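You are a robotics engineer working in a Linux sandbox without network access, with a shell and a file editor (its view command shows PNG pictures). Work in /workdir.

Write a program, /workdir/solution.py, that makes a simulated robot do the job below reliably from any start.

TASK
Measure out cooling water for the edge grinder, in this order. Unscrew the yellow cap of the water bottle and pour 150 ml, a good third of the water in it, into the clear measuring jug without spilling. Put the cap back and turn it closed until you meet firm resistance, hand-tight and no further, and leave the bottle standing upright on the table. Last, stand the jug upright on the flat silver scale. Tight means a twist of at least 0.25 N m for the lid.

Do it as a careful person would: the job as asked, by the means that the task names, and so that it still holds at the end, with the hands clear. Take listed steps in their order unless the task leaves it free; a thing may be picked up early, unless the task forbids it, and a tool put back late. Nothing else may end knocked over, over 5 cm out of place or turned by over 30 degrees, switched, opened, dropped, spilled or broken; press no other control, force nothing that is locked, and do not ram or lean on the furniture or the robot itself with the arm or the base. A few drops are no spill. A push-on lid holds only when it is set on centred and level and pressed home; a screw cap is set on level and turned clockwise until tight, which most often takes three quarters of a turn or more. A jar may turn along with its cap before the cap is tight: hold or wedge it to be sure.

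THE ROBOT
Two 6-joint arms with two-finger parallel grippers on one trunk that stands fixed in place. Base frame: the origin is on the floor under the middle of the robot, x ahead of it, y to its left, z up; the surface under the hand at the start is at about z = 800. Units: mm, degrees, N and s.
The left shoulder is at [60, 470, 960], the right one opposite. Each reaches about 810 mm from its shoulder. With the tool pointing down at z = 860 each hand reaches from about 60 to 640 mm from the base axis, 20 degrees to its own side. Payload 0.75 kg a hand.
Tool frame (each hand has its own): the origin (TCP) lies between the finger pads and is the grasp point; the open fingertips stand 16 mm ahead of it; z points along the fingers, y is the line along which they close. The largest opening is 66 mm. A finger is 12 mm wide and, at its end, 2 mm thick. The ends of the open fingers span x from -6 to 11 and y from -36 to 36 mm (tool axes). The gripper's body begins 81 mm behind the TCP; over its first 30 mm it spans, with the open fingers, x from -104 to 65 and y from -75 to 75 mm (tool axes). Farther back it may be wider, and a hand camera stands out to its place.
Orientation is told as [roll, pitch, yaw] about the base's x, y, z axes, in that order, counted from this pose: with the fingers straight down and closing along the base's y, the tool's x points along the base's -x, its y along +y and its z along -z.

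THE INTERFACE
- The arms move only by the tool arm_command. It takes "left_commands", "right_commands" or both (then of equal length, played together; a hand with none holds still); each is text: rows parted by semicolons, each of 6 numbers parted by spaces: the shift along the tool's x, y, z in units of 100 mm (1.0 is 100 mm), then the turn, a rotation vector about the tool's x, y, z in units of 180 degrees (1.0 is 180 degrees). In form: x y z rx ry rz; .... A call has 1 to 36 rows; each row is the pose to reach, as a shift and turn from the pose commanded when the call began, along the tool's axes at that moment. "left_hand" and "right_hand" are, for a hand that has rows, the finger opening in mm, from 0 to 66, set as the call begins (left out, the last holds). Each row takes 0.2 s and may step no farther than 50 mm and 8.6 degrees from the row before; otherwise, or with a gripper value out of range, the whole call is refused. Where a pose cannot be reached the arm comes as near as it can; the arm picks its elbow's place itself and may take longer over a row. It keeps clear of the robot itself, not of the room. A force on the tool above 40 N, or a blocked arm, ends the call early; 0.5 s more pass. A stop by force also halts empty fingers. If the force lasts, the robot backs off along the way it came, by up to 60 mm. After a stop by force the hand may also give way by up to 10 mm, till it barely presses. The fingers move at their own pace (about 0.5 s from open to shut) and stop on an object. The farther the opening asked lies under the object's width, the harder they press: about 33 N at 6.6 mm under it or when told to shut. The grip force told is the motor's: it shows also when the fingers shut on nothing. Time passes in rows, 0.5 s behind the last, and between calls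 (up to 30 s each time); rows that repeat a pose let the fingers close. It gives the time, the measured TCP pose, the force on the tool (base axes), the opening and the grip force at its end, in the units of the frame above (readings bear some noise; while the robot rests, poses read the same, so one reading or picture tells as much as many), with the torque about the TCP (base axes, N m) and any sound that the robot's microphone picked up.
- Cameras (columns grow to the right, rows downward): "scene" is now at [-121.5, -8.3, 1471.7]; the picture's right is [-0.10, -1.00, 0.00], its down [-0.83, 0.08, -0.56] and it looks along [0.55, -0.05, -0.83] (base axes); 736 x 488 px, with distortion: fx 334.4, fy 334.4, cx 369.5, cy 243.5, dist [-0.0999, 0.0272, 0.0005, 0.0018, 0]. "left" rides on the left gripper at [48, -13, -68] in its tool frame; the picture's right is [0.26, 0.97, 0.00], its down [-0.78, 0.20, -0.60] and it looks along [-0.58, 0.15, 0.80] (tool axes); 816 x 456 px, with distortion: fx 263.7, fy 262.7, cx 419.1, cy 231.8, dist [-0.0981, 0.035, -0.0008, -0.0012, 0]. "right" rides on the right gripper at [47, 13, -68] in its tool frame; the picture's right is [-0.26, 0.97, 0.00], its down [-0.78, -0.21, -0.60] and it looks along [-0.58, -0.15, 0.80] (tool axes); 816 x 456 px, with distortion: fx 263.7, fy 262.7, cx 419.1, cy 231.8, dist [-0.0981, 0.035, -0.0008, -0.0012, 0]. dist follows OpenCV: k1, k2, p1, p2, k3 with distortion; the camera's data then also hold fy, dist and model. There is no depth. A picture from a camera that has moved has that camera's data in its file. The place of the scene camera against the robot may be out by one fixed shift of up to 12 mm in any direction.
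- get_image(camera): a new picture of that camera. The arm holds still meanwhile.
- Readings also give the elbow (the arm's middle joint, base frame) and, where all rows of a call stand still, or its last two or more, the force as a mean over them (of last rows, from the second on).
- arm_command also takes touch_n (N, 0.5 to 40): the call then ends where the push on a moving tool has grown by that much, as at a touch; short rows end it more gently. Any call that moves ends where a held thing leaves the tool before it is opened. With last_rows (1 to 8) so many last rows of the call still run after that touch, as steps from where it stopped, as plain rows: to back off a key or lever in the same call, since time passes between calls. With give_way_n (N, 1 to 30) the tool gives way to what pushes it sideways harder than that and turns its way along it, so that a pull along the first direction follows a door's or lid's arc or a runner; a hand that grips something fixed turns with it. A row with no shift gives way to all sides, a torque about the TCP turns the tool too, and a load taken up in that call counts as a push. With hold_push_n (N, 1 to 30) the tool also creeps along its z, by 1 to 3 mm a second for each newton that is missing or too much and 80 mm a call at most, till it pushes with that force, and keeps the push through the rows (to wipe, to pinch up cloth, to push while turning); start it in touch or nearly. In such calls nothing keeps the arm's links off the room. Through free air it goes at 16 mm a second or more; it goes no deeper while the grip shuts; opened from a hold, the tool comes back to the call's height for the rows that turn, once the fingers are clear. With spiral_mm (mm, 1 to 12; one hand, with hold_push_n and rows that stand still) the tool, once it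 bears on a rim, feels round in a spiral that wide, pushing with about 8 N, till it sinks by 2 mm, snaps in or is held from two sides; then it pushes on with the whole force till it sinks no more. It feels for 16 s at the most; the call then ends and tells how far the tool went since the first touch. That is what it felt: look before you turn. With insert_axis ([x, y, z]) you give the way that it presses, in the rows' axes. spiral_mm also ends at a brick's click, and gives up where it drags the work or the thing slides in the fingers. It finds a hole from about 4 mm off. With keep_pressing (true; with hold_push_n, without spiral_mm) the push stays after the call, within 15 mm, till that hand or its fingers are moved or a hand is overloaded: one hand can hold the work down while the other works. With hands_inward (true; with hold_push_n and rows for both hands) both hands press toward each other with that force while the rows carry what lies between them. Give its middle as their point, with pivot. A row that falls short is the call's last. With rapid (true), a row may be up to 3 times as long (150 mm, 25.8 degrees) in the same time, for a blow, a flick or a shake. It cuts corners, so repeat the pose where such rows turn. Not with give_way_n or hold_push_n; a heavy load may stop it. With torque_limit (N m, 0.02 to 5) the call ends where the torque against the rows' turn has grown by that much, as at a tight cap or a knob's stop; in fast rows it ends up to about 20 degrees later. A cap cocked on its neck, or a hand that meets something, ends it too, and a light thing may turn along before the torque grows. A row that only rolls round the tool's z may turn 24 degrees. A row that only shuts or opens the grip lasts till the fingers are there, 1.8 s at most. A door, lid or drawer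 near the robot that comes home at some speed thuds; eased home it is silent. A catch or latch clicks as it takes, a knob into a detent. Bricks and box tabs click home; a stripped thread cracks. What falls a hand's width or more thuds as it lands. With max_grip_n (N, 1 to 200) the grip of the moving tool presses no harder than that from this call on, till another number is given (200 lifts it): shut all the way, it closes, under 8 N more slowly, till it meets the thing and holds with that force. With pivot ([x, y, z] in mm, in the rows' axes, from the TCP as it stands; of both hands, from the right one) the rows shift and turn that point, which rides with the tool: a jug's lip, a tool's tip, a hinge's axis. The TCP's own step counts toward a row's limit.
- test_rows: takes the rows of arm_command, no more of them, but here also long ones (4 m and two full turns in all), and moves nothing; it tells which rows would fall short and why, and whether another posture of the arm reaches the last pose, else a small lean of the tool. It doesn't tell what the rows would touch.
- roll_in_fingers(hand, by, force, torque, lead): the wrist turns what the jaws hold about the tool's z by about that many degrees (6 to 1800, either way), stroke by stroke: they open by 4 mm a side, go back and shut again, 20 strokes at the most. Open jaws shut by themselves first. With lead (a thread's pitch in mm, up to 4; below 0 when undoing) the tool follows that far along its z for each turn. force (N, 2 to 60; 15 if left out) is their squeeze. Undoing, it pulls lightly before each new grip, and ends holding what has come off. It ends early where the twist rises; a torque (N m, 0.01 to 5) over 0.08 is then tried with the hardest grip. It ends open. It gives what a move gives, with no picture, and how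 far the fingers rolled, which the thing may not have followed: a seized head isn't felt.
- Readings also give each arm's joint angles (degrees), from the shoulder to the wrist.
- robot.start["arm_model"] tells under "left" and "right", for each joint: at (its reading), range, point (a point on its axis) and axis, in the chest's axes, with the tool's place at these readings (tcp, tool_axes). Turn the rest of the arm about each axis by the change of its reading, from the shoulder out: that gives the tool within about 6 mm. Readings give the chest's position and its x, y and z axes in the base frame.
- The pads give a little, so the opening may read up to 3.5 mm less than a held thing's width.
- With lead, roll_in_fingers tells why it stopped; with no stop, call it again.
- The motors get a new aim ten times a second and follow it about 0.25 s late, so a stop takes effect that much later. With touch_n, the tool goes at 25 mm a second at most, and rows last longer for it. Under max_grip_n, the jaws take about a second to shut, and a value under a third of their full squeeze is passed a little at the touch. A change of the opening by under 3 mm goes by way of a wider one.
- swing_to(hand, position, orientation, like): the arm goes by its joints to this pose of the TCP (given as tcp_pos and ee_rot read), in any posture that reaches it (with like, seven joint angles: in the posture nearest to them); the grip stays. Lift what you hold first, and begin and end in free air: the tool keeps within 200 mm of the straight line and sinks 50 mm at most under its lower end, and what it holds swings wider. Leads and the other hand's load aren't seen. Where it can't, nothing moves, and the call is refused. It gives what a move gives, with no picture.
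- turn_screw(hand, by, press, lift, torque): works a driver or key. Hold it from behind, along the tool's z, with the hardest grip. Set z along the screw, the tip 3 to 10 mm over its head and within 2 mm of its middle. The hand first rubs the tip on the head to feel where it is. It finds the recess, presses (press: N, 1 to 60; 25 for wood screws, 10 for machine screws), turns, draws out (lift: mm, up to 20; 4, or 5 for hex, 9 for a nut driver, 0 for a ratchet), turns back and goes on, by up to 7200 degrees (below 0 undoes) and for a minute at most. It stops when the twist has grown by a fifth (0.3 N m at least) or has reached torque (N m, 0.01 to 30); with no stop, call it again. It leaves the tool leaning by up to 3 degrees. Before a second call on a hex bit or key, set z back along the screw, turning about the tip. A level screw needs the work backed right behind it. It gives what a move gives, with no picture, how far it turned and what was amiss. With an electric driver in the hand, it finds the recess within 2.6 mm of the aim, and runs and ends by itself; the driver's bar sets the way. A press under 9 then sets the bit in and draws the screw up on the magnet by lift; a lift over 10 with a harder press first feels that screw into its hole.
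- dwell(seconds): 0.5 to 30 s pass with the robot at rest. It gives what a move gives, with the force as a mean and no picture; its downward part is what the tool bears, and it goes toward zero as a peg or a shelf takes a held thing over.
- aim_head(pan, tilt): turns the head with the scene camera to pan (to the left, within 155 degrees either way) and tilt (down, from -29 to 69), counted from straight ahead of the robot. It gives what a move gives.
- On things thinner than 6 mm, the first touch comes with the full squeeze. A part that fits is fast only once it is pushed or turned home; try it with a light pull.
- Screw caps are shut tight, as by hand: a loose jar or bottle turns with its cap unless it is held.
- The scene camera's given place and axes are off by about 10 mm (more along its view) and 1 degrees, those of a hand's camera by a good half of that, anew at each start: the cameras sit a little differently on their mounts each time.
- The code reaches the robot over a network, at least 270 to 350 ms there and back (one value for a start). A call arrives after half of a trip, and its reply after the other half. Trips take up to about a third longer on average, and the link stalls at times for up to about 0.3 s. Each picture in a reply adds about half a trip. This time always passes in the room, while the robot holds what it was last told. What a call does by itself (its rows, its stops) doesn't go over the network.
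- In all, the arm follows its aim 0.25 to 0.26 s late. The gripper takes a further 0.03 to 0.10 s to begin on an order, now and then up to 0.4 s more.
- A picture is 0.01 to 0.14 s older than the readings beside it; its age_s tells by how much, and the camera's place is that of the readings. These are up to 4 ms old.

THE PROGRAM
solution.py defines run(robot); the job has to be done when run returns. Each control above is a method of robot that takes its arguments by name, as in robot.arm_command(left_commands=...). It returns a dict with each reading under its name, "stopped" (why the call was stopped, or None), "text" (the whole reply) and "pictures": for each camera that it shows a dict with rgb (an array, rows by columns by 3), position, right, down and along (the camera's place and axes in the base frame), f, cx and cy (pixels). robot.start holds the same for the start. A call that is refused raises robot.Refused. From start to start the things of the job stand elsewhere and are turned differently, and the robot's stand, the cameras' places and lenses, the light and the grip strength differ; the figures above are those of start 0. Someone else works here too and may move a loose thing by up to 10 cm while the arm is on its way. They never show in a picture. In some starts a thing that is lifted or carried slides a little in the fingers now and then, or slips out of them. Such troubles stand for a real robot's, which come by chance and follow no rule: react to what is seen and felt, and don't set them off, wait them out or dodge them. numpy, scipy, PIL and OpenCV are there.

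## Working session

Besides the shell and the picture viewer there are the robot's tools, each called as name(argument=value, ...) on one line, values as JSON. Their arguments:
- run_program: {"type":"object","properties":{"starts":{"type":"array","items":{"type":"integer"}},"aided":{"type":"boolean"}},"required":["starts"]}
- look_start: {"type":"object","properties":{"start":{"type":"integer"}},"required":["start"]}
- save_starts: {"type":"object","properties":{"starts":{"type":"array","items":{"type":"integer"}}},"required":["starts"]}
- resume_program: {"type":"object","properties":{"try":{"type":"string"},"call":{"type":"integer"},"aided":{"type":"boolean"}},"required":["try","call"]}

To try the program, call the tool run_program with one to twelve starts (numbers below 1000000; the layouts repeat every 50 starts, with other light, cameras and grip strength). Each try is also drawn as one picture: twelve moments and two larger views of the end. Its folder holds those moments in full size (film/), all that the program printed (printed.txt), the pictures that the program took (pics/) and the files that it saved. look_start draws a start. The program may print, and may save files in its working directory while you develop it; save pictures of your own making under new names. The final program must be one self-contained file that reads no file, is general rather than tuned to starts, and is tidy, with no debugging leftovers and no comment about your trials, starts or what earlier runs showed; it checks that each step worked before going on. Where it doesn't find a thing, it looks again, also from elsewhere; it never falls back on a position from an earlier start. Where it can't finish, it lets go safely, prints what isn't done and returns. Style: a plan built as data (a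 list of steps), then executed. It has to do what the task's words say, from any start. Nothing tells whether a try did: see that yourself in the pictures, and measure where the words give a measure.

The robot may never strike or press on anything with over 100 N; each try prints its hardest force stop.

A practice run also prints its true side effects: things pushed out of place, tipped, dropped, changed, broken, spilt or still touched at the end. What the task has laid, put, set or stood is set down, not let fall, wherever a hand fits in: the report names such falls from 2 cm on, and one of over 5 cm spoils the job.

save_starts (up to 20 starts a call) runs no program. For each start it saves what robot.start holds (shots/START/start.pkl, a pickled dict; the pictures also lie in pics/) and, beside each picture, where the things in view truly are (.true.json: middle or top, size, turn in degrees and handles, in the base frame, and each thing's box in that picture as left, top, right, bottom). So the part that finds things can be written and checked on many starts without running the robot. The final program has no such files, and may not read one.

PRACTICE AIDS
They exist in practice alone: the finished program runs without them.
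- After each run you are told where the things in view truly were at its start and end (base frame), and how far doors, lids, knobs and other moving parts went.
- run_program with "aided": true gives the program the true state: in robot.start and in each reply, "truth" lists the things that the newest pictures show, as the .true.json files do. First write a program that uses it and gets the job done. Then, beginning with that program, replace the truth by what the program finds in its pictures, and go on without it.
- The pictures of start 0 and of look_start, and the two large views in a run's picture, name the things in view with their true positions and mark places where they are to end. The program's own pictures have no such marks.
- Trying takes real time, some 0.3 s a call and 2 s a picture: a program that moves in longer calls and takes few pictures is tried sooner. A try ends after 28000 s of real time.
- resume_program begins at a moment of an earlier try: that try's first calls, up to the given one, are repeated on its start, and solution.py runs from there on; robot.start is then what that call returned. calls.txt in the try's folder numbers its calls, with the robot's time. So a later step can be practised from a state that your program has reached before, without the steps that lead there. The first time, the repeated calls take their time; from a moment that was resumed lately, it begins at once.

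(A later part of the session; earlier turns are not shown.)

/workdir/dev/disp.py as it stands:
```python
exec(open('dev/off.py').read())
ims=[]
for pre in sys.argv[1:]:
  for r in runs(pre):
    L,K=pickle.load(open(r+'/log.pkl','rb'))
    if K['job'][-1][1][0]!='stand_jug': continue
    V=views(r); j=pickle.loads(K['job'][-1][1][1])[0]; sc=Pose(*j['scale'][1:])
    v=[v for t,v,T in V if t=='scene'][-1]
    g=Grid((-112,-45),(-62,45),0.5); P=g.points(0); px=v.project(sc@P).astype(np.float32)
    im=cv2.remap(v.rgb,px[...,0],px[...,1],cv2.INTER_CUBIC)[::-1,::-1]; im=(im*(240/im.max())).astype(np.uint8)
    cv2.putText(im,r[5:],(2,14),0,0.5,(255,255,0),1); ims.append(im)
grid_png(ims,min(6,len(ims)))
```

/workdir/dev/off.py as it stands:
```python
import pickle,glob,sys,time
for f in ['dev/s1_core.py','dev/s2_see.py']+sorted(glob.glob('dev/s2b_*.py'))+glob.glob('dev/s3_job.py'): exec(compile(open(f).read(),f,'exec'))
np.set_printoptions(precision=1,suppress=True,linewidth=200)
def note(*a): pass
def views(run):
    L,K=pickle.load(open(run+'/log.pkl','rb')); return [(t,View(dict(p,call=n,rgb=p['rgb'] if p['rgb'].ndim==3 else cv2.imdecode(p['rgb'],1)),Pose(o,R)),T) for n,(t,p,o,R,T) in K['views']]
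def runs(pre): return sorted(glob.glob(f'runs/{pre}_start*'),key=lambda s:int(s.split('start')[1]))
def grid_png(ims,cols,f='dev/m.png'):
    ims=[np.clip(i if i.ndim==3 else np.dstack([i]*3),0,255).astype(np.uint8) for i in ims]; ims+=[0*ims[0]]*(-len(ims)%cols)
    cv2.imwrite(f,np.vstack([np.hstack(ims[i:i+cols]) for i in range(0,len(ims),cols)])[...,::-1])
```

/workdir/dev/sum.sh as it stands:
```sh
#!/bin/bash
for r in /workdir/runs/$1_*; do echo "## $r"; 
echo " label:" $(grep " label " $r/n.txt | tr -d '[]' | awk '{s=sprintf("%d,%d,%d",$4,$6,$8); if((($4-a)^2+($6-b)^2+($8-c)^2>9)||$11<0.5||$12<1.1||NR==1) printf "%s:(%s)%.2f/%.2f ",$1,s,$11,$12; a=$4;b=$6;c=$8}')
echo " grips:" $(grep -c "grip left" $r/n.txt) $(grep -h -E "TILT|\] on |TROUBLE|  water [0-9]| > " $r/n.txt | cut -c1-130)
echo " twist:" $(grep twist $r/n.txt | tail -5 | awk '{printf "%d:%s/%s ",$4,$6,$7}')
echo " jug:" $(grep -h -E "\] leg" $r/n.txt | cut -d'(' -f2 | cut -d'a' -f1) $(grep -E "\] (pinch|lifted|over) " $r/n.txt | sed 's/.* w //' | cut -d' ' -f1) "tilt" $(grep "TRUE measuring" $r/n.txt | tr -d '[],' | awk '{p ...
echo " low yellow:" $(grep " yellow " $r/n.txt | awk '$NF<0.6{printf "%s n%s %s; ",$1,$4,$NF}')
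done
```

run_program(starts=[20,21,22,23,24,25,26,27], aided=true)

```text
start 20: the program ran to its end; ended at 464 s after 195 calls; force stops 0; side effects: none; picture: runs/018_start20/film.png
truly, at the start (base frame, mm): water bottle middle [357.0, 77.0, 906.0], turned -75.0 degrees; measuring jug middle [544.0, 64.0, 872.0], turned -13.0 degrees; bench scale pan top [408.0, -190.0, 818.0], turned -90.0 degrees; lid middle [357.0, 77.0, 1010.0], turned -75.0 degrees; bench scale tare button middle [304.0, -245.0, 819.0], slid to -0.0 (shut 0.0, open 2.0); bench scale middle [390.0, -190.0, 809.0], turned -90.0 degrees; first square of the single glass strip middle [252.0, -347.0, 802.0], turned -91.0 degrees; second square of the single glass strip middle [361.0, -349.0, 802.0], turned -91.0 degrees; top square of the stack middle [625.0, 315.0, 973.0], turned -89.0 degrees; stacked glass square middle [627.0, 315.0, 968.0], turned -90.0 degrees; stacked glass square middle [624.0, 317.0, 963.0], turned -90.0 degrees; stacked glass square middle [624.0, 316.0, 958.0], turned -90.0 degrees; stacked glass square middle [624.0, 314.0, 953.0], turned -89.0 degrees
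truly, at the end (base frame, mm): water bottle middle [286.0, 122.0, 906.0], turned -80.0 degrees; measuring jug middle [397.0, -205.0, 890.0], turned -103.0 degrees; bench scale pan top [408.0, -190.0, 818.0], turned -90.0 degrees; lid middle [286.0, 122.0, 1010.0], turned -23.0 degrees; first square of the single glass strip middle [252.0, -347.0, 802.0], turned -91.0 degrees; second square of the single glass strip middle [361.0, -349.0, 802.0], turned -91.0 degrees; bench scale tare button middle [304.0, -245.0, 819.0], slid to -0.0 (shut 0.0, open 2.0); single glass square middle [258.0, -517.0, 802.0], turned -83.0 degrees; top square of the stack middle [625.0, 315.0, 973.0], turned -89.0 degrees; stacked glass square middle [627.0, 315.0, 968.0], turned -90.0 degrees; stacked glass square middle [624.0, 317.0, 963.0], turned -90.0 degrees; stacked glass square middle [624.0, 316.0, 958.0], turned -90.0 degrees; stacked glass square middle [624.0, 314.0, 953.0], turned -89.0 degrees; stacked glass square middle [624.0, 315.0, 948.0], turned -89.0 degrees; stacked glass square middle [624.0, 315.0, 943.0], turned -89.0 degrees; stacked glass square middle [622.0, 315.0, 938.0], turned -89.0 degrees
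truly, parts that move: bench scale tare button slides from 0 (shut) to 2 (open) mm: -0 at the start, -0 to -0 on the way, -0 at the end
cpu 32

start 21: the program ran to its end; ended at 414 s after 172 calls; force stops 0; side effects: none; picture: runs/018_start21/film.png
truly, at the start (base frame, mm): water bottle middle [364.0, 122.0, 906.0], turned -62.0 degrees; measuring jug middle [593.0, 92.0, 872.0], turned 170.0 degrees; bench scale pan top [458.0, -140.0, 818.0], turned -90.0 degrees; lid middle [364.0, 122.0, 1010.0], turned -62.0 degrees; bench scale tare button middle [354.0, -195.0, 819.0], slid to -0.0 (shut 0.0, open 2.0); bench scale middle [440.0, -140.0, 809.0], turned -90.0 degrees; first square of the single glass strip middle [302.0, -297.0, 802.0], turned -91.0 degrees; second square of the single glass strip middle [411.0, -299.0, 802.0], turned -91.0 degrees
truly, at the end (base frame, mm): water bottle middle [365.0, 121.0, 906.0], turned -62.0 degrees; measuring jug middle [430.0, -109.0, 890.0], turned 163.0 degrees; bench scale pan top [458.0, -140.0, 818.0], turned -90.0 degrees; lid middle [365.0, 121.0, 1010.0], turned -6.0 degrees; single glass square middle [308.0, -467.0, 802.0], turned -83.0 degrees; first square of the single glass strip middle [302.0, -297.0, 802.0], turned -91.0 degrees; second square of the single glass strip middle [411.0, -299.0, 802.0], turned -91.0 degrees; bench scale tare button middle [354.0, -195.0, 819.0], slid to -0.0 (shut 0.0, open 2.0)
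truly, parts that move: bench scale tare button slides from 0 (shut) to 2 (open) mm: -0 at the start, -0 to -0 on the way, -0 at the end
cpu 29

start 22: the program ran to its end; ended at 504 s after 215 calls; force stops 2, the hardest at 40 N; side effects: none; picture: runs/018_start22/film.png
truly, at the start (base frame, mm): water bottle middle [386.0, 46.0, 906.0], turned -27.0 degrees; measuring jug middle [620.0, 67.0, 872.0], turned 158.0 degrees; bench scale pan top [458.0, -140.0, 818.0], turned -90.0 degrees; lid middle [386.0, 46.0, 1010.0], turned -27.0 degrees; bench scale tare button middle [354.0, -195.0, 819.0], slid to -0.0 (shut 0.0, open 2.0); bench scale middle [440.0, -140.0, 809.0], turned -90.0 degrees; first square of the single glass strip middle [302.0, -297.0, 802.0], turned -91.0 degrees; second square of the single glass strip middle [411.0, -299.0, 802.0], turned -91.0 degrees
truly, at the end (base frame, mm): water bottle middle [343.0, 72.0, 906.0], turned -32.0 degrees; measuring jug middle [627.0, 68.0, 872.0], turned 160.0 degrees; bench scale pan top [458.0, -140.0, 818.0], turned -90.0 degrees; lid middle [343.0, 72.0, 1010.0], turned 26.0 degrees; single glass square middle [308.0, -467.0, 802.0], turned -83.0 degrees; first square of the single glass strip middle [302.0, -297.0, 802.0], turned -91.0 degrees; second square of the single glass strip middle [411.0, -299.0, 802.0], turned -91.0 degrees; bench scale tare button middle [354.0, -195.0, 819.0], slid to -0.0 (shut 0.0, open 2.0); top square of the stack middle [675.0, 365.0, 973.0], turned -89.0 degrees; stacked glass square middle [674.0, 367.0, 963.0], turned -90.0 degrees; stacked glass square middle [677.0, 365.0, 968.0], turned -90.0 degrees
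truly, parts that move: bench scale tare button slides from 0 (shut) to 2 (open) mm: -0 at the start, -0 to -0 on the way, -0 at the end
Trouble: the left arm was stopped (stopped in row 4 (left hand): the force on the tool passed its limit at 40 N (the readings are from after the stop); the commanded pose is now the measured one).
Trouble: the left arm was stopped (stopped in row 3 (left hand): the force on the tool passed its limit at 40 N (the readings are from after the stop); the commanded pose is now the measured one).
Trouble: no hand can bring the jug to the scale.
Not done: stand the jug on the scale.
cpu 38

start 23: the program ran to its end; ended at 541 s after 247 calls; force stops 0; side effects: none; picture: runs/018_start23/film.png
truly, at the start (base frame, mm): water bottle middle [520.0, 239.0, 906.0], turned -117.0 degrees; measuring jug middle [352.0, 106.0, 872.0], turned 125.0 degrees; bench scale pan top [408.0, -140.0, 818.0], turned -90.0 degrees; lid middle [520.0, 239.0, 1010.0], turned -117.0 degrees; single glass square middle [258.0, -467.0, 802.0], turned -83.0 degrees; first square of the single glass strip middle [252.0, -297.0, 802.0], turned -91.0 degrees; second square of the single glass strip middle [361.0, -299.0, 802.0], turned -91.0 degrees; top square of the stack middle [625.0, 366.0, 973.0], turned -89.0 degrees; stacked glass square middle [627.0, 365.0, 968.0], turned -90.0 degrees; stacked glass square middle [624.0, 367.0, 963.0], turned -90.0 degrees; stacked glass square middle [624.0, 366.0, 958.0], turned -90.0 degrees; stacked glass square middle [624.0, 364.0, 953.0], turned -89.0 degrees; stacked glass square middle [624.0, 365.0, 948.0], turned -89.0 degrees; stacked glass square middle [624.0, 366.0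, 943.0], turned -89.0 degrees; stacked glass square middle [622.0, 365.0, 938.0], turned -89.0 degrees; third square of the single glass strip middle [470.0, -301.0, 802.0], turned -91.0 degrees
truly, at the end (base frame, mm): water bottle middle [522.0, 238.0, 906.0], turned -119.0 degrees; measuring jug middle [409.0, -128.0, 890.0], turned 79.0 degrees; lid middle [522.0, 238.0, 1010.0], turned -53.0 degrees; single glass square middle [258.0, -467.0, 802.0], turned -83.0 degrees; first square of the single glass strip middle [252.0, -297.0, 802.0], turned -91.0 degrees; second square of the single glass strip middle [361.0, -299.0, 802.0], turned -91.0 degrees; top square of the stack middle [625.0, 366.0, 973.0], turned -89.0 degrees; bench scale tare button middle [304.0, -195.0, 819.0], slid to -0.0 (shut 0.0, open 2.0); stacked glass square middle [627.0, 365.0, 968.0], turned -90.0 degrees; stacked glass square middle [624.0, 367.0, 963.0], turned -90.0 degrees; stacked glass square middle [624.0, 366.0, 958.0], turned -90.0 degrees; stacked glass square middle [624.0, 364.0, 953.0], turned -89.0 degrees; stacked glass square middle [624.0, 365.0, 948.0], turned -89.0 degrees; stacked glass square middle [624.0, 366.0, 943.0], turned -89.0 degrees; stacked glass square middle [622.0, 365.0, 938.0], turned -89.0 degrees; stacked glass square middle [623.0, 366.0, 933.0], turned -89.0 degrees
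truly, parts that move: bench scale tare button slides from 0 (shut) to 2 (open) mm: -0 at the start, -0 to -0 on the way, -0 at the end
Trouble: the cap does not go onto the neck.
cpu 34

start 24: the program ran to its end; ended at 467 s after 216 calls; force stops 0; side effects: none; picture: runs/018_start24/film.png
truly, at the start (base frame, mm): water bottle middle [537.0, 196.0, 906.0], turned 178.0 degrees; measuring jug middle [404.0, 53.0, 872.0], turned 160.0 degrees; bench scale pan top [458.0, -190.0, 818.0], turned -90.0 degrees; lid middle [537.0, 196.0, 1010.0], turned 178.0 degrees; single glass square middle [308.0, -517.0, 802.0], turned -83.0 degrees; first square of the single glass strip middle [302.0, -347.0, 802.0], turned -91.0 degrees; second square of the single glass strip middle [411.0, -349.0, 802.0], turned -91.0 degrees; bench scale tare button middle [354.0, -245.0, 819.0], slid to -0.0 (shut 0.0, open 2.0); third square of the single glass strip middle [520.0, -351.0, 802.0], turned -91.0 degrees; top square of the stack middle [675.0, 316.0, 973.0], turned -89.0 degrees; stacked glass square middle [677.0, 315.0, 968.0], turned -90.0 degrees; stacked glass square middle [674.0, 317.0, 963.0], turned -90.0 degrees; stacked glass square middle [674.0, 316.0, 958.0], turned -90.0 degrees; stacked glass square middle [674.0, 314.0, 953.0], turned -89.0 degrees
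truly, at the end (base frame, mm): water bottle middle [538.0, 194.0, 906.0], turned 170.0 degrees; measuring jug middle [449.0, -189.0, 890.0], turned 176.0 degrees; bench scale pan top [458.0, -190.0, 818.0], turned -90.0 degrees; lid middle [538.0, 194.0, 1010.0], turned -136.0 degrees; first square of the single glass strip middle [302.0, -347.0, 802.0], turned -91.0 degrees; single glass square middle [308.0, -517.0, 802.0], turned -83.0 degrees; bench scale tare button middle [354.0, -245.0, 819.0], slid to -0.0 (shut 0.0, open 2.0); second square of the single glass strip middle [411.0, -349.0, 802.0], turned -91.0 degrees
truly, parts that move: bench scale tare button slides from 0 (shut) to 2 (open) mm: -0 at the start, -0 to -0 on the way, -0 at the end
cpu 32

start 25: the program ran to its end; ended at 454 s after 197 calls; force stops 0; side effects: none; picture: runs/018_start25/film.png
truly, at the start (base frame, mm): water bottle middle [318.0, 191.0, 906.0], turned -7.0 degrees; measuring jug middle [475.0, 20.0, 872.0], turned 0.0 degrees; bench scale pan top [408.0, -140.0, 818.0], turned -90.0 degrees; lid middle [318.0, 191.0, 1010.0], turned -7.0 degrees; single glass square middle [258.0, -467.0, 802.0], turned -83.0 degrees; first square of the single glass strip middle [252.0, -297.0, 802.0], turned -91.0 degrees; second square of the single glass strip middle [361.0, -299.0, 802.0], turned -91.0 degrees; top square of the stack middle [625.0, 366.0, 973.0], turned -89.0 degrees; stacked glass square middle [627.0, 365.0, 968.0], turned -90.0 degrees; stacked glass square middle [624.0, 367.0, 963.0], turned -90.0 degrees; stacked glass square middle [624.0, 366.0, 958.0], turned -90.0 degrees; stacked glass square middle [624.0, 364.0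, 953.0], turned -89.0 degrees; stacked glass square middle [624.0, 365.0, 948.0], turned -89.0 degrees; stacked glass square middle [624.0, 366.0, 943.0], turned -89.0 degrees; stacked glass square middle [622.0, 365.0, 938.0], turned -89.0 degrees; third square of the single glass strip middle [470.0, -301.0, 802.0], turned -91.0 degrees
truly, at the end (base frame, mm): water bottle middle [322.0, 188.0, 906.0], turned -7.0 degrees; measuring jug middle [425.0, -141.0, 890.0], turned 6.0 degrees; bench scale pan top [408.0, -140.0, 818.0], turned -90.0 degrees; lid middle [322.0, 188.0, 1010.0], turned 50.0 degrees; single glass square middle [258.0, -467.0, 802.0], turned -83.0 degrees; first square of the single glass strip middle [252.0, -297.0, 802.0], turned -91.0 degrees; second square of the single glass strip middle [361.0, -299.0, 802.0], turned -91.0 degrees; top square of the stack middle [625.0, 366.0, 973.0], turned -89.0 degrees; stacked glass square middle [627.0, 365.0, 968.0], turned -90.0 degrees; stacked glass square middle [624.0, 367.0, 963.0], turned -90.0 degrees; stacked glass square middle [624.0, 366.0, 958.0], turned -90.0 degrees; bench scale tare button middle [304.0, -195.0, 819.0], slid to -0.0 (shut 0.0, open 2.0); stacked glass square middle [624.0, 364.0, 953.0], turned -89.0 degrees; stacked glass square middle [624.0, 365.0, 948.0], turned -89.0 degrees; stacked glass square middle [624.0, 366.0, 943.0], turned -89.0 degrees; stacked glass square middle [622.0, 365.0, 938.0], turned -89.0 degrees
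truly, parts that move: bench scale tare button slides from 0 (shut) to 2 (open) mm: -0 at the start, -0 to -0 on the way, -0 at the end
cpu 30

start 26: the program ran to its end; ended at 441 s after 194 calls; force stops 1, the hardest at 40 N; side effects: none; picture: runs/018_start26/film.png
truly, at the start (base frame, mm): water bottle middle [530.0, 209.0, 906.0], turned -9.0 degrees; measuring jug middle [525.0, 20.0, 872.0], turned 0.0 degrees; bench scale pan top [458.0, -140.0, 818.0], turned -90.0 degrees; lid middle [530.0, 209.0, 1010.0], turned -9.0 degrees; single glass square middle [308.0, -467.0, 802.0], turned -83.0 degrees; first square of the single glass strip middle [302.0, -297.0, 802.0], turned -91.0 degrees; second square of the single glass strip middle [411.0, -299.0, 802.0], turned -91.0 degrees; bench scale tare button middle [354.0, -195.0, 819.0], slid to -0.0 (shut 0.0, open 2.0); top square of the stack middle [675.0, 366.0, 973.0], turned -89.0 degrees; stacked glass square middle [677.0, 365.0, 968.0], turned -90.0 degrees; third square of the single glass strip middle [520.0, -301.0, 802.0], turned -91.0 degrees; stacked glass square middle [674.0, 367.0, 963.0], turned -90.0 degrees
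truly, at the end (base frame, mm): water bottle middle [532.0, 211.0, 906.0], turned -8.0 degrees; measuring jug middle [477.0, -134.0, 890.0], turned 20.0 degrees; bench scale pan top [458.0, -140.0, 818.0], turned -90.0 degrees; lid middle [532.0, 211.0, 1010.0], turned 47.0 degrees; single glass square middle [308.0, -467.0, 802.0], turned -83.0 degrees; first square of the single glass strip middle [302.0, -297.0, 802.0], turned -91.0 degrees; second square of the single glass strip middle [411.0, -299.0, 802.0], turned -91.0 degrees; bench scale tare button middle [354.0, -195.0, 819.0], slid to -0.0 (shut 0.0, open 2.0); top square of the stack middle [675.0, 366.0, 973.0], turned -89.0 degrees; stacked glass square middle [677.0, 365.0, 968.0], turned -90.0 degrees; stacked glass square middle [674.0, 367.0, 963.0], turned -90.0 degrees; stacked glass square middle [674.0, 366.0, 958.0], turned -90.0 degrees; stacked glass square middle [674.0, 364.0, 953.0], turned -89.0 degrees
truly, parts that move: bench scale tare button slides from 0 (shut) to 2 (open) mm: -0 at the start, -0 to -0 on the way, -0 at the end
Trouble: the right arm was stopped (stopped in row 3 (right hand): the force on the tool passed its limit at 40 N (the readings are from after the stop); the commanded pose is now the measured one).
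cpu 31

start 27: the program ran to its end; ended at 397 s after 174 calls; force stops 0; side effects: none; picture: runs/018_start27/film.png
truly, at the start (base frame, mm): water bottle middle [511.0, 158.0, 906.0], turned -25.0 degrees; measuring jug middle [475.0, -30.0, 872.0], turned 0.0 degrees; bench scale pan top [408.0, -190.0, 818.0], turned -90.0 degrees; lid middle [511.0, 158.0, 1010.0], turned -25.0 degrees; bench scale tare button middle [304.0, -245.0, 819.0], slid to -0.0 (shut 0.0, open 2.0); bench scale middle [390.0, -190.0, 809.0], turned -90.0 degrees; top square of the stack middle [625.0, 315.0, 973.0], turned -89.0 degrees; first square of the single glass strip middle [252.0, -347.0, 802.0], turned -91.0 degrees
truly, at the end (base frame, mm): water bottle middle [509.0, 158.0, 906.0], turned -24.0 degrees; measuring jug middle [418.0, -195.0, 890.0], turned -1.0 degrees; bench scale pan top [408.0, -190.0, 818.0], turned -90.0 degrees; lid middle [509.0, 158.0, 1010.0], turned 37.0 degrees; first square of the single glass strip middle [252.0, -347.0, 802.0], turned -91.0 degrees; second square of the single glass strip middle [361.0, -349.0, 802.0], turned -91.0 degrees; bench scale tare button middle [304.0, -245.0, 819.0], slid to -0.0 (shut 0.0, open 2.0); single glass square middle [258.0, -517.0, 802.0], turned -83.0 degrees; top square of the stack middle [625.0, 315.0, 973.0], turned -89.0 degrees; stacked glass square middle [624.0, 317.0, 963.0], turned -90.0 degrees; stacked glass square middle [627.0, 315.0, 968.0], turned -90.0 degrees; stacked glass square middle [624.0, 316.0, 958.0], turned -90.0 degrees; stacked glass square middle [624.0, 314.0, 953.0], turned -89.0 degrees; stacked glass square middle [624.0,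 315.0, 948.0], turned -89.0 degrees; stacked glass square middle [624.0, 315.0, 943.0], turned -89.0 degrees; stacked glass square middle [622.0, 315.0, 938.0], turned -89.0 degrees
truly, parts that move: bench scale tare button slides from 0 (shut) to 2 (open) mm: -0 at the start, -0 to -0 on the way, -0 at the end
cpu 30
```

```bash
cd /workdir && dev/sum.sh 018; python3 dev/disp.py 018; ls runs | tail -12; wc -l dev/s*.py solution.py
```

```text
## /workdir/runs/018_start20
 label: 45:(4,0,0)0.92/1.88 127:(4,0,-2)0.96/1.88
 grips: 1 [91 224] TILT 85.16 85.17 85.16 [111 272] on [-0.2 -0.8 4. ] [143 340] water 36 65.86
 twist: 82:0.08/-0.02 90:0.22/-0.1 94:0.34/-0.23 98:0.36/-0.24 102:0.46/-0.33
 jug: 'left', 75, 1, 36, 0, 'right', 75, 1, 24, 0, 3.2 3.2 3.2 2.6 2.6 2.6 tilt 0@800 2@825 0@800 0@800 0@800 1@848 0@818 0@818
 low yellow:
## /workdir/runs/018_start21
 label: 47:(1,0,0)0.90/2.01
 grips: 1 [93 231] TILT 85.05 85.05 85.05 [113 279] on [ 0.1 -0.3 3.1] [145 348] water 36 60.29
 twist: 90:0.27/-0.15 94:0.26/-0.22 98:0.33/-0.22 102:0.46/-0.33 106:0.57/-0.43
 jug: 'left', 42, 1, 12, 25, 9.5 9.5 9.5 tilt 2@799 2@845 2@817 0@818
 low yellow: [38 n5 0.38;
## /workdir/runs/018_start22
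 label: 46:(1,0,0)0.93/2.01 50:(5,-2,0)0.93/1.95 88:(6,-1,-1)0.82/1.68
 grips: 1 [92 231] TILT 85.32 85.31 85.31 [111 284] on [ 0. -0.5 3.8] [143 350] water 36 50.51 [156 378] > arm_command ['stopped in row 4 (left hand): the force on the tool passed its limit at 40 N (the readings are from a [156 378] TROUBLE the left arm was stopped (stopped in row 4 (left hand): the force on the tool passed its limit at 40 N (the read [188 449] > arm_command ['stopped in row 3 (left hand): the force on the tool passed its limit at 40 N (the readings are from a [188 449] TROUBLE the left arm was stopped (stopped in row 3 (left hand): the force on the tool passed its limit at 40 N (the read [210 497] TROUBLE no hand can bring the jug to the scale
 twist: 90:0.25/-0.14 94:0.33/-0.21 98:0.28/-0.29 102:0.42/-0.34 106:0.51/-0.4
 jug: 'left', 42, 1, 12, 25, 'left', 42, 1, 12, 25, 10.7 10.7 10.5 10.5 tilt 2@800 1@835 1@799 2@800 1@829 2@799 0@800
 low yellow: [38 n5 0.56;
## /workdir/runs/018_start23
 label: 46:(0,0,0)0.88/1.44
 grips: 1 [93 226] TILT 85.12 85.12 85.11 [109 266] on [-0.8 -0.5 8.9] [119 282] on [ 1.7 -0.4 9. ] [128 297] on [-2.4 -1. 9. ] [138 313] on [1.4 2.1 9.2] [148 329] on [-1.2 -2.3 9.1] [156 342] on [-1.5 1.1 8.8] [166 358] on [ 0.1 -2.9 9.1] [168 362] TROUBLE the cap does not go onto the neck [189 408] on [0.8 0.9 2.7] [222 480] water 36 61.9
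 twist: 90:0.22/-0.21 94:0.23/-0.2 98:0.2/-0.26 102:0.36/-0.35 106:0.55/-0.36
 jug: 'right', 60, 1, 36, 0, 3.1 3.1 3.1 tilt 0@800 3@797 3@840 2@815 0@818
 low yellow: [38 n5 0.46;
## /workdir/runs/018_start24
 label: 45:(-2,0,-2)0.90/1.96 50:(0,-1,-1)0.92/1.76 77:(7,-3,0)0.82/1.69 179:(11,-5,-2)0.92/1.78
 grips: 1 [94 220] TILT 85.27 85.27 85.27 [114 269] on [0.3 0.2 8.2] [120 278] on [ 2.3 -0.2 11.1] [129 293] on [-2.7 -1.9 11.2] [139 308] on [0.7 0.9 9.6] [147 320] on [-1.6 -1.7 11.4] [157 336] on [-0.6 0.1 5. ] [191 408] water 36 60.7
 twist: 90:0.24/-0.1 94:0.3/-0.2 98:0.36/-0.26 102:0.45/-0.31 106:0.51/-0.42
 jug: 'right', 60, -1, -48, 0, 3.3 2.7 2.7 tilt 3@798 1@826 1@817 0@818
 low yellow: [38 n5 0.56;
## /workdir/runs/018_start25
 label: 45:(-2,-3,0)0.92/2.06
 grips: 1 [94 236] TILT 85.38 85.39 85.39 [113 281] on [ 0.2 -0.5 8.2] [123 297] on [ 2.3 -0.8 10.3] [133 313] on [-2.4 -1.6 10.4] [140 325] on [0.5 0.5 4.2] [172 395] water 36 58.6
 twist: 90:0.15/-0.16 94:0.28/-0.15 98:0.38/-0.22 102:0.44/-0.3 106:0.48/-0.36
 jug: 'right', 60, -1, -24, 0, 3.1 3.1 3.1 tilt 2@798 2@844 3@816 0@818
 low yellow: [38 n5 0.52;
## /workdir/runs/018_start26
 label: 45:(0,0,0)0.87/1.84
 grips: 1 [91 218] TILT 85.01 85.01 85.01 [109 260] on [0.1 0.1 1.1] [142 332] water 36 50.82 [155 359] > arm_command ['stopped in row 3 (right hand): the force on the tool passed its limit at 40 N (the readings are from [155 359] TROUBLE the right arm was stopped (stopped in row 3 (right hand): the force on the tool passed its limit at 40 N (the re
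 twist: 90:0.26/-0.17 94:0.3/-0.25 98:0.45/-0.27 102:0.41/-0.35 106:0.45/-0.39
 jug: 'right', 50, 1, 0, 0, 'right', 50, -1, -24, 0, 3.2 3.2 5.8 4.8 4.6 tilt 2@798 2@832 3@798 1@799 3@841 4@814 0@818
 low yellow: [38 n5 0.48;
## /workdir/runs/018_start27
 label: 46:(-1,0,-2)0.88/1.92 72:(1,-1,-1)0.94/1.99 89:(2,-1,-1)0.90/1.94 137:(-1,0,-4)0.88/2.07
 grips: 1 [93 220] TILT 85.01 85.01 85.01 [116 272] on [0.2 0.2 4.7] [149 342] water 36 55.74
 twist: 82:0.04/-0.02 90:0.22/-0.15 94:0.28/-0.21 98:0.37/-0.24 102:0.46/-0.33
 jug: 'right', 75, -1, -12, 0, 2.6 2.6 2.6 tilt 1@799 1@844 0@818 0@818
 low yellow: [38 n5 0.56;
017_start17
017_start2
017_start4
017_start8
018_start20
018_start21
018_start22
018_start23
018_start24
018_start25
018_start26
018_start27
   387 dev/s1_core.py
   366 dev/s2_see.py
   106 dev/s2b_find.py
   852 dev/s3_job.py
     2 dev/st0.py
    10 dev/summ.py
  1768 solution.py
  3491 total
```

```bash
cd /workdir && cat dev/s1_core.py
```

```text
"""Measure out 150 ml of water into the jug, close the bottle, and stand the jug on the scale.

The left hand holds the bottle from the side and the right hand works its cap from above.
Lengths are in mm and angles in degrees, in the robot's base frame.
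"""
import re
from itertools import chain, islice, product

import cv2
import numpy as np
from scipy.ndimage import map_coordinates
from scipy.optimize import brentq, least_squares
from scipy.spatial.distance import cdist
from scipy.spatial.transform import Rotation

TABLE = 800.0
WANTED_ML = 150.0

MOUTH_RADIUS, MOUTH = 11.0, 213.0
RING = np.array([[15.7, 196.0], [16.2, 200.3]])  # profiles: radius, height above the bottle's base
CAP = np.array([[16.0, 203.5], [15.4, 212.0], [13.85, 215.3]])
RING_AND_CAP = np.vstack([RING, CAP])
BARE_RING = RING - [0.6, 0]  # seen from above, its edge is dark
CAP_EDGE = np.array([0.0, 0.0, 203.0])
LABEL_RADIUS, LABEL_FOOT, LABEL_LINE = 32.0, 64.5, 116.2
THREAD_PITCH, THREAD_TURN = 3.0, 270.0

JUG_HEIGHT = 145.3
JUG_RIM, JUG_BASE, JUG_SPOUT, JUG_HANDLE = 58.7, 50.0, 70.7, 101.0

SCALE_LENGTH, SCALE_WIDTH, SCALE_HEIGHT = 220.0, 170.0, 18.0
PAN = np.array([18.0, 0.0, 0.0])

UP = np.array([0.0, 0.0, 1.0])


class Trouble(Exception):
    """A step could not be done."""


# ---------------------------------------------------------------- geometry

def norm(v):
    return np.linalg.norm(v, axis=-1)


def unit(v):
    v = np.asarray(v, float)
    return v / np.maximum(norm(v), 1e-9)[..., None]


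def turn(vector):
    return Rotation.from_rotvec(vector, degrees=True).as_matrix()


def turn_vector(matrix):
    return Rotation.from_matrix(matrix).as_rotvec(degrees=True)


def about_y(angle):
    c, s = np.cos(np.radians(angle)), np.sin(np.radians(angle))
    return np.array([[c, 0, s], [0, 1, 0], [-s, 0, c]])


def about_z(angle):
    c, s = np.cos(np.radians(angle)), np.sin(np.radians(angle))
    return np.array([[c, -s, 0], [s, c, 0], [0, 0, 1]])


def angle_between(a, b):
    return np.degrees(np.arctan2(norm(np.cross(a, b)), np.dot(a, b)))


def turn_onto(a, b):
    """The least turn that brings direction a onto direction b."""
    return turn(unit(np.cross(a, b)) * angle_between(a, b))


def heading_of(v):
    return np.degrees(np.arctan2(v[1], v[0]))


def toward(heading):
    a = np.radians(heading)
    return np.stack([np.cos(a), np.sin(a), np.zeros_like(a)], -1)


def wrapped(angle):
    return (angle + 180) % 360 - 180


def at_height(point, z):
    return np.array([point[0], point[1], z], float)


def tool_axes(heading, dip, roll=0.0):
    """Tool axes with the fingers along a heading, dipped below the horizon."""
    return about_z(heading) @ about_y(90 + dip) @ about_z(roll)


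class Pose:
    """A frame: its origin p and its axes R."""

    def __init__(self, p, R=np.eye(3)):
        self.p, self.R = np.array(p, float), R

    def __matmul__(self, other):
        if isinstance(other, Pose):
            return Pose(self @ other.p, self.R @ other.R)
        return self.p + np.asarray(other, float) @ self.R.T

    def inverse(self):
        return Pose(-self.p @ self.R, self.R.T)

    def shifted(self, shift):
        return Pose(self.p + shift, self.R)

    def turned(self, matrix, pivot=None):
        pivot = self.p if pivot is None else pivot
        return Pose(pivot + matrix @ (self.p - pivot), matrix @ self.R)

    def nudged(self, x, pivot=None):
        return self.turned(turn(x[3:]), pivot).shifted(x[:3])

    def distance(self, other):
        """In mm, with a degree counted as two of them."""
        return norm(other.p - self.p) + 2 * norm(turn_vector(other.R @ self.R.T))

    def line_to(self, other, mm, degrees):
        shift, spin = other.p - self.p, turn_vector(other.R @ self.R.T)
        count = int(np.ceil(max(1, norm(shift) / mm, norm(spin) / degrees)))
        return [self.nudged(np.r_[shift, spin] * k / count) for k in range(1, count + 1)]


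def placed(balls, pose):
    """Balls (rows of x, y, z and radius) that ride with a pose."""
    return np.column_stack([pose @ balls[:, :3], balls[:, 3]])


def thinned(points, spacing):
    kept = [points[0]]
    for point in points:
        if norm(kept - point).min() > spacing:
            kept.append(point)
    return np.array(kept)


def gap(some, others):
    return (cdist(some[:, :3], others[:, :3]) - some[:, 3:] - others[:, 3]).min()


# ---------------------------------------------------------------- the arms

UPPER_ARM = np.array([59.55, 0.0, 300.0])
FOREARM, HAND = 300.0, 199.7
JOINT_LOW = np.array([-175.0, -104, 2, -175, -105, -175])
JOINT_HIGH = np.array([175.0, 70, 178, 175, 126, 175])
READ_ZERO = np.diag([-1.0, 1.0, -1.0])
OPEN = 66.0
FINGER_BALLS = np.array([[4.0, 3, 10, 7], [2, 8, -8, 13], [0, 13, -30, 19], [0, 15, -58, 22]])
HAND_BALLS = np.array([[0.0, y, -98, 23] for y in range(-56, 57, 28)]
                      + [[50, 0, -82, 26], [-45, 0, -105, 25], [-86, -18, -114, 31], [-86, 18, -114, 31],
                         [0, 0, -140, 36], [0, 0, -180, 36]])


class Arm:
    """One arm. Poses are true ones: the joints' offsets, sag and friction are allowed for."""

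    def __init__(self, robot, readings, name):
        self.robot, self.readings, self.name = robot, readings, name
        self.side = 1 if name == "right" else -1
        self.shoulder = np.array([60.0, -470.0 * self.side, 960.0])
        camera_axes = np.array([[-0.256 * self.side, -0.7757, -0.5769],
                                [0.9667, -0.2054 * self.side, -0.1528 * self.side],
                                [0.0, -0.5968, 0.8024]])
        self.mount = Pose([47.7, 12.5 * self.side, -67.5], turn(turn_vector(camera_axes)))
        self.offsets = np.zeros(6)
        self.load = 0.0
        self.goal, self.aim = self.joints, self.pose
        self.stops_known = 0

    def links(self, q):
        """The tool's pose, and a point on each joint's axis with that axis."""
        waist = about_z(self.side * q[0])
        elbow = self.shoulder + waist @ about_y(q[1]) @ UPPER_ARM
        forearm = waist @ about_y(q[1] + q[2]) @ about_z(self.side * q[3])
        wrist = elbow + forearm[:, 2] * FOREARM
        R = forearm @ about_y(q[4]) @ about_z(self.side * q[5])
        points = [self.shoulder, self.shoulder, elbow, wrist, wrist, wrist]
        axes = [self.side * UP, waist[:, 1], waist[:, 1], self.side * forearm[:, 2], forearm[:, 1], self.side * R[:, 2]]
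        return Pose(wrist + R[:, 2] * HAND, R), np.array(points), np.array(axes)

    def forward(self, q):
        return self.links(q)[0]

    def solve(self, pose, near=None):
        """Joint angles for a pose; beyond its reach the arm is left stretched."""
        wrist = pose.p - pose.R[:, 2] * HAND - self.shoulder
        upper = norm(UPPER_ARM)
        span = np.clip(norm(wrist), 20, upper + FOREARM - 1e-6)
        crook = np.degrees(np.arctan2(UPPER_ARM[0], UPPER_ARM[2]))
        raised = np.degrees(np.arccos((upper ** 2 + span ** 2 - FOREARM ** 2) / (2 * upper * span)))
        bent = np.degrees(np.arccos((upper ** 2 + FOREARM ** 2 - span ** 2) / (2 * upper * FOREARM)))
        waist = heading_of(wrist)
        shoulder, elbow = angle_between(UP, wrist) - raised - crook, 180 - bent + crook
        M = (about_z(waist) @ about_y(shoulder + elbow)).T @ pose.R
        postures = [np.array([self.side * waist, shoulder, elbow, self.side * heading_of(flip * M[:, 2]),
                              flip * angle_between(UP, M[:, 2]), self.side * heading_of([-flip * M[2, 0], flip * M[2, 1]])])
                    for flip in (1, -1)]
        return min(postures, key=lambda q: abs(q[3]) if near is None else abs(q - near).sum())

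    def slack(self, pose):
        """Degrees to spare before a joint's end, a stretched elbow or a straight wrist."""
        q = self.solve(pose)
        return min((q - JOINT_LOW).min() - 6, (JOINT_HIGH - q).min() - 6, q[2] - 43, 78 - abs(q[3]), abs(q[4]) - 12)

    def balls(self, q, width=OPEN):
        """The room that the hand and the forearm take up."""
        tool, points, _ = self.links(q)
        finger = FINGER_BALLS + [0, width / 2, 0, 0]
        forearm = np.column_stack([np.linspace(points[2], points[3], 8), np.full(8, 38)])
        return np.vstack([placed(np.vstack([finger, finger * [1, -1, 1, 1], HAND_BALLS]), tool), forearm])

    def facing(self, target, eye):
        """The pose in which the camera is at eye and sees the target past the fingers."""
        axes = tool_axes(heading_of(target - eye), angle_between(target - eye, UP) - 82)
        return Pose(eye - axes @ self.mount.p, axes)

    def call(self, control, **arguments):
        """Use a control, and keep its readings. Gives why it was stopped, or None."""
        reply = getattr(self.robot, control)(**arguments)
        self.readings.update(reply)
        reason = reply["stopped"] or ("out of reach" if "out of reach" in reply["text"] else None)
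        self.readings["stops"] += bool(reason)
        return reason

    @property
    def width(self):
        return self.readings[self.name + "_gripper_width"]

    @property
    def force(self):
        return np.array(self.readings[self.name + "_contact_force"])

    @property
    def moment(self):
        return np.array(self.readings[self.name + "_moment"])

    @property
    def joints(self):
        return np.delete(self.readings[self.name + "_joint angles"], 2) + self.offsets

    @property
    def pose(self):
        rounding = self.readings[self.name + "_tcp_pos"] - self.forward(self.joints - self.offsets).p
        return self.forward(self.joints).shifted(rounding)

    @property
    def target(self):
        return self.forward(self.goal)

    @property
    def roll(self):
        return self.goal[5] - self.offsets[5]

    def softness(self, q):
        """By how much each joint sags, and by how much friction holds it back."""
        tool, points, axes = self.links(q)
        upper, fore, hand = np.cross(np.diff([*points[1:4], tool.p], axis=0), -UP) @ axes[1] / 1000
        levers = (np.cross(tool.p - points, -UP) * axes).sum(1) / 1000
        shoulder, elbow = upper + fore + 0.2 * hand, fore + hand
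        carried = self.load * levers * np.array([0, 0.22, 0.13, 1.3, 0.5, 0])
        sag = np.array([0, 3.28 * shoulder - 0.125, 0.255 + 0.2 * elbow, 3.4 * levers[3], 0.115 + 0.96 * levers[4], 0])
        friction = np.array([0.13, 0.375 + 1.68 * shoulder, 0.285 + 0.5 * elbow, 0.15, 0.2 + 0.32 * levers[4], 0.2])
        return sag + carried, friction + 0.5 * abs(carried)

    def aim_for(self, q, way=0.0):
        """The pose to command so that joints moving in these ways (-1, 0, 1) come to q."""
        sag, friction = self.softness(q)
        return self.forward(q - self.offsets - sag + way * friction)

    def command(self, aim, q):
        """Command a pose outright, by the robot's own means of getting there."""
        angles = Rotation.from_matrix(aim.R @ READ_ZERO).as_euler("xyz", degrees=True)
        reason = self.call("swing_to", hand=self.name, position=aim.p.tolist(), orientation=angles.tolist(),
                           like=np.insert(q, 2, 0).tolist())
        if reason:
            self.give_up(reason)
        self.aim, self.stops_known = aim, self.readings["stops"]

    def give_up(self, reason):
        self.goal, self.aim = self.joints, self.aim_for(self.joints)
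        raise Trouble(f"the {self.name} arm was stopped ({reason})")

    def send(self, aims, grip=None):
        """Command these poses in turn.

        A stop resets what both arms are commanded, so that is given anew. The friction in a stretched arm can
        read as a force; where the arm was still following its rows at such a stop, it goes on.
        """
        rows, stops = [], 0
        for aim in aims:
            rows += (rows[-1] if rows else self.aim).line_to(aim, 48, 8.3)
        opening = {} if grip is None else {self.name + "_hand": float(grip)}
        while rows:
            if self.stops_known < self.readings["stops"]:
                self.command(self.aim, self.joints)
            steps = [self.aim.inverse() @ row for row in rows[:36]]
            text = "; ".join(" ".join(f"{v:.5f}" for v in np.r_[s.p / 100, turn_vector(s.R) / 180]) for s in steps)
            reason = self.call("arm_command", **{self.name + "_commands": text}, **opening)
            done = len(steps)
            if reason:
                stops += 1
                row = re.search(r"row (\d+).*the force", reason)
                here, last = self.aim_for(self.joints), int(row.group(1)) if row else 0
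                off, done = min(((here.distance(rows[k]), k + 1) for k in range(max(0, last - 4), last)), default=(np.inf, 0))
                if off > 20 or stops > 10:
                    self.give_up(reason)
            self.aim, rows = rows[done - 1], rows[done:]

    def follow_joints(self, postures, grip=None):
        aims = []
        for before, q in zip([self.goal, *postures], postures):
            aims.append(self.aim_for(q, np.clip((q - before) / 0.04, -1, 1)))
        self.goal = postures[-1]
        self.send(aims + [aims[-1]] * 2 + [self.aim_for(self.goal)], grip)

    def follow(self, poses, grip=None):
        postures = [self.goal]
        for pose in poses:
            postures.append(self.solve(pose, postures[-1]))
        if any(abs(q[3]) > 110 or q[2] < 25 for q in postures[1:]):
            raise Trouble(f"the {self.name} arm cannot reach that far")
        self.follow_joints(postures[1:], grip)

    def move(self, *poses, mm=22.0, degrees=4.5, grip=None):
        """Go along straight lines through the poses, at most so far in each fifth of a second."""
        path = [self.target]
        for pose in poses:
            path += path[-1].line_to(pose, mm, degrees)
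        self.follow(path[1:], grip)

    def draw_back(self, distance, mm=8.0):
        self.move(self.target @ Pose([0, 0, -distance]), mm=mm)

    def way_to(self, pose, start=None, pace=1.0):
        """The postures that lead to a pose when all joints turn evenly."""
        first, last = self.solve(start) if start else self.goal, self.solve(pose)
        count = int(np.ceil(max(2, (abs(last - first) / [3, 4, 5, 7, 7, 7]).max() / pace)))
        return np.linspace(first, last, count + 1)[1:]

    def sweep(self, pose, grip=None):
        self.follow_joints(self.way_to(pose), grip)

    def screw(self, angle, pitch=0.0, degrees=8.0):
        """Roll about the tool's axis, and advance along it as a thread would."""
        angles = np.linspace(0, angle, int(abs(angle) / degrees) + 2)[1:]
        self.follow([self.target @ Pose([0, 0, pitch * a / 360], about_z(a)) for a in angles])

    def settle(self, pose, mm=0.8, degrees=0.4, tries=4):
        """Creep up to a pose until the readings show that the tool is there."""
        self.goal = self.solve(pose, self.goal)
        extra = way = np.zeros(6)
        for _ in range(tries):
            now = self.pose
            if norm(now.p - pose.p) < mm and norm(turn_vector(now.R @ pose.R.T)) < degrees:
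                return
            error = self.goal - self.solve(now, self.goal)
            before, way = way, np.sign(error) * (abs(error) > [0.04, 0.06, 0.06, 0.12, 0.12, 0.1])
            extra = np.where(way * before > 0, extra + np.clip(error, -0.6, 0.6), 0)
            self.send([self.aim_for(self.goal + extra, 0.85 * way)] * 3 + [self.aim_for(self.goal)])

    def swing(self, pose):
        self.goal = self.solve(pose)
        self.command(self.aim_for(self.goal), self.goal)

    def grip(self, width):
        self.send([self.aim] * 4, width)

    def wait(self, seconds):
        self.call("dwell", seconds=seconds)

    def look(self):
        picture = self.robot.get_image(camera=self.name)["pictures"][self.name]
        return View(picture, self.pose @ self.mount)
```

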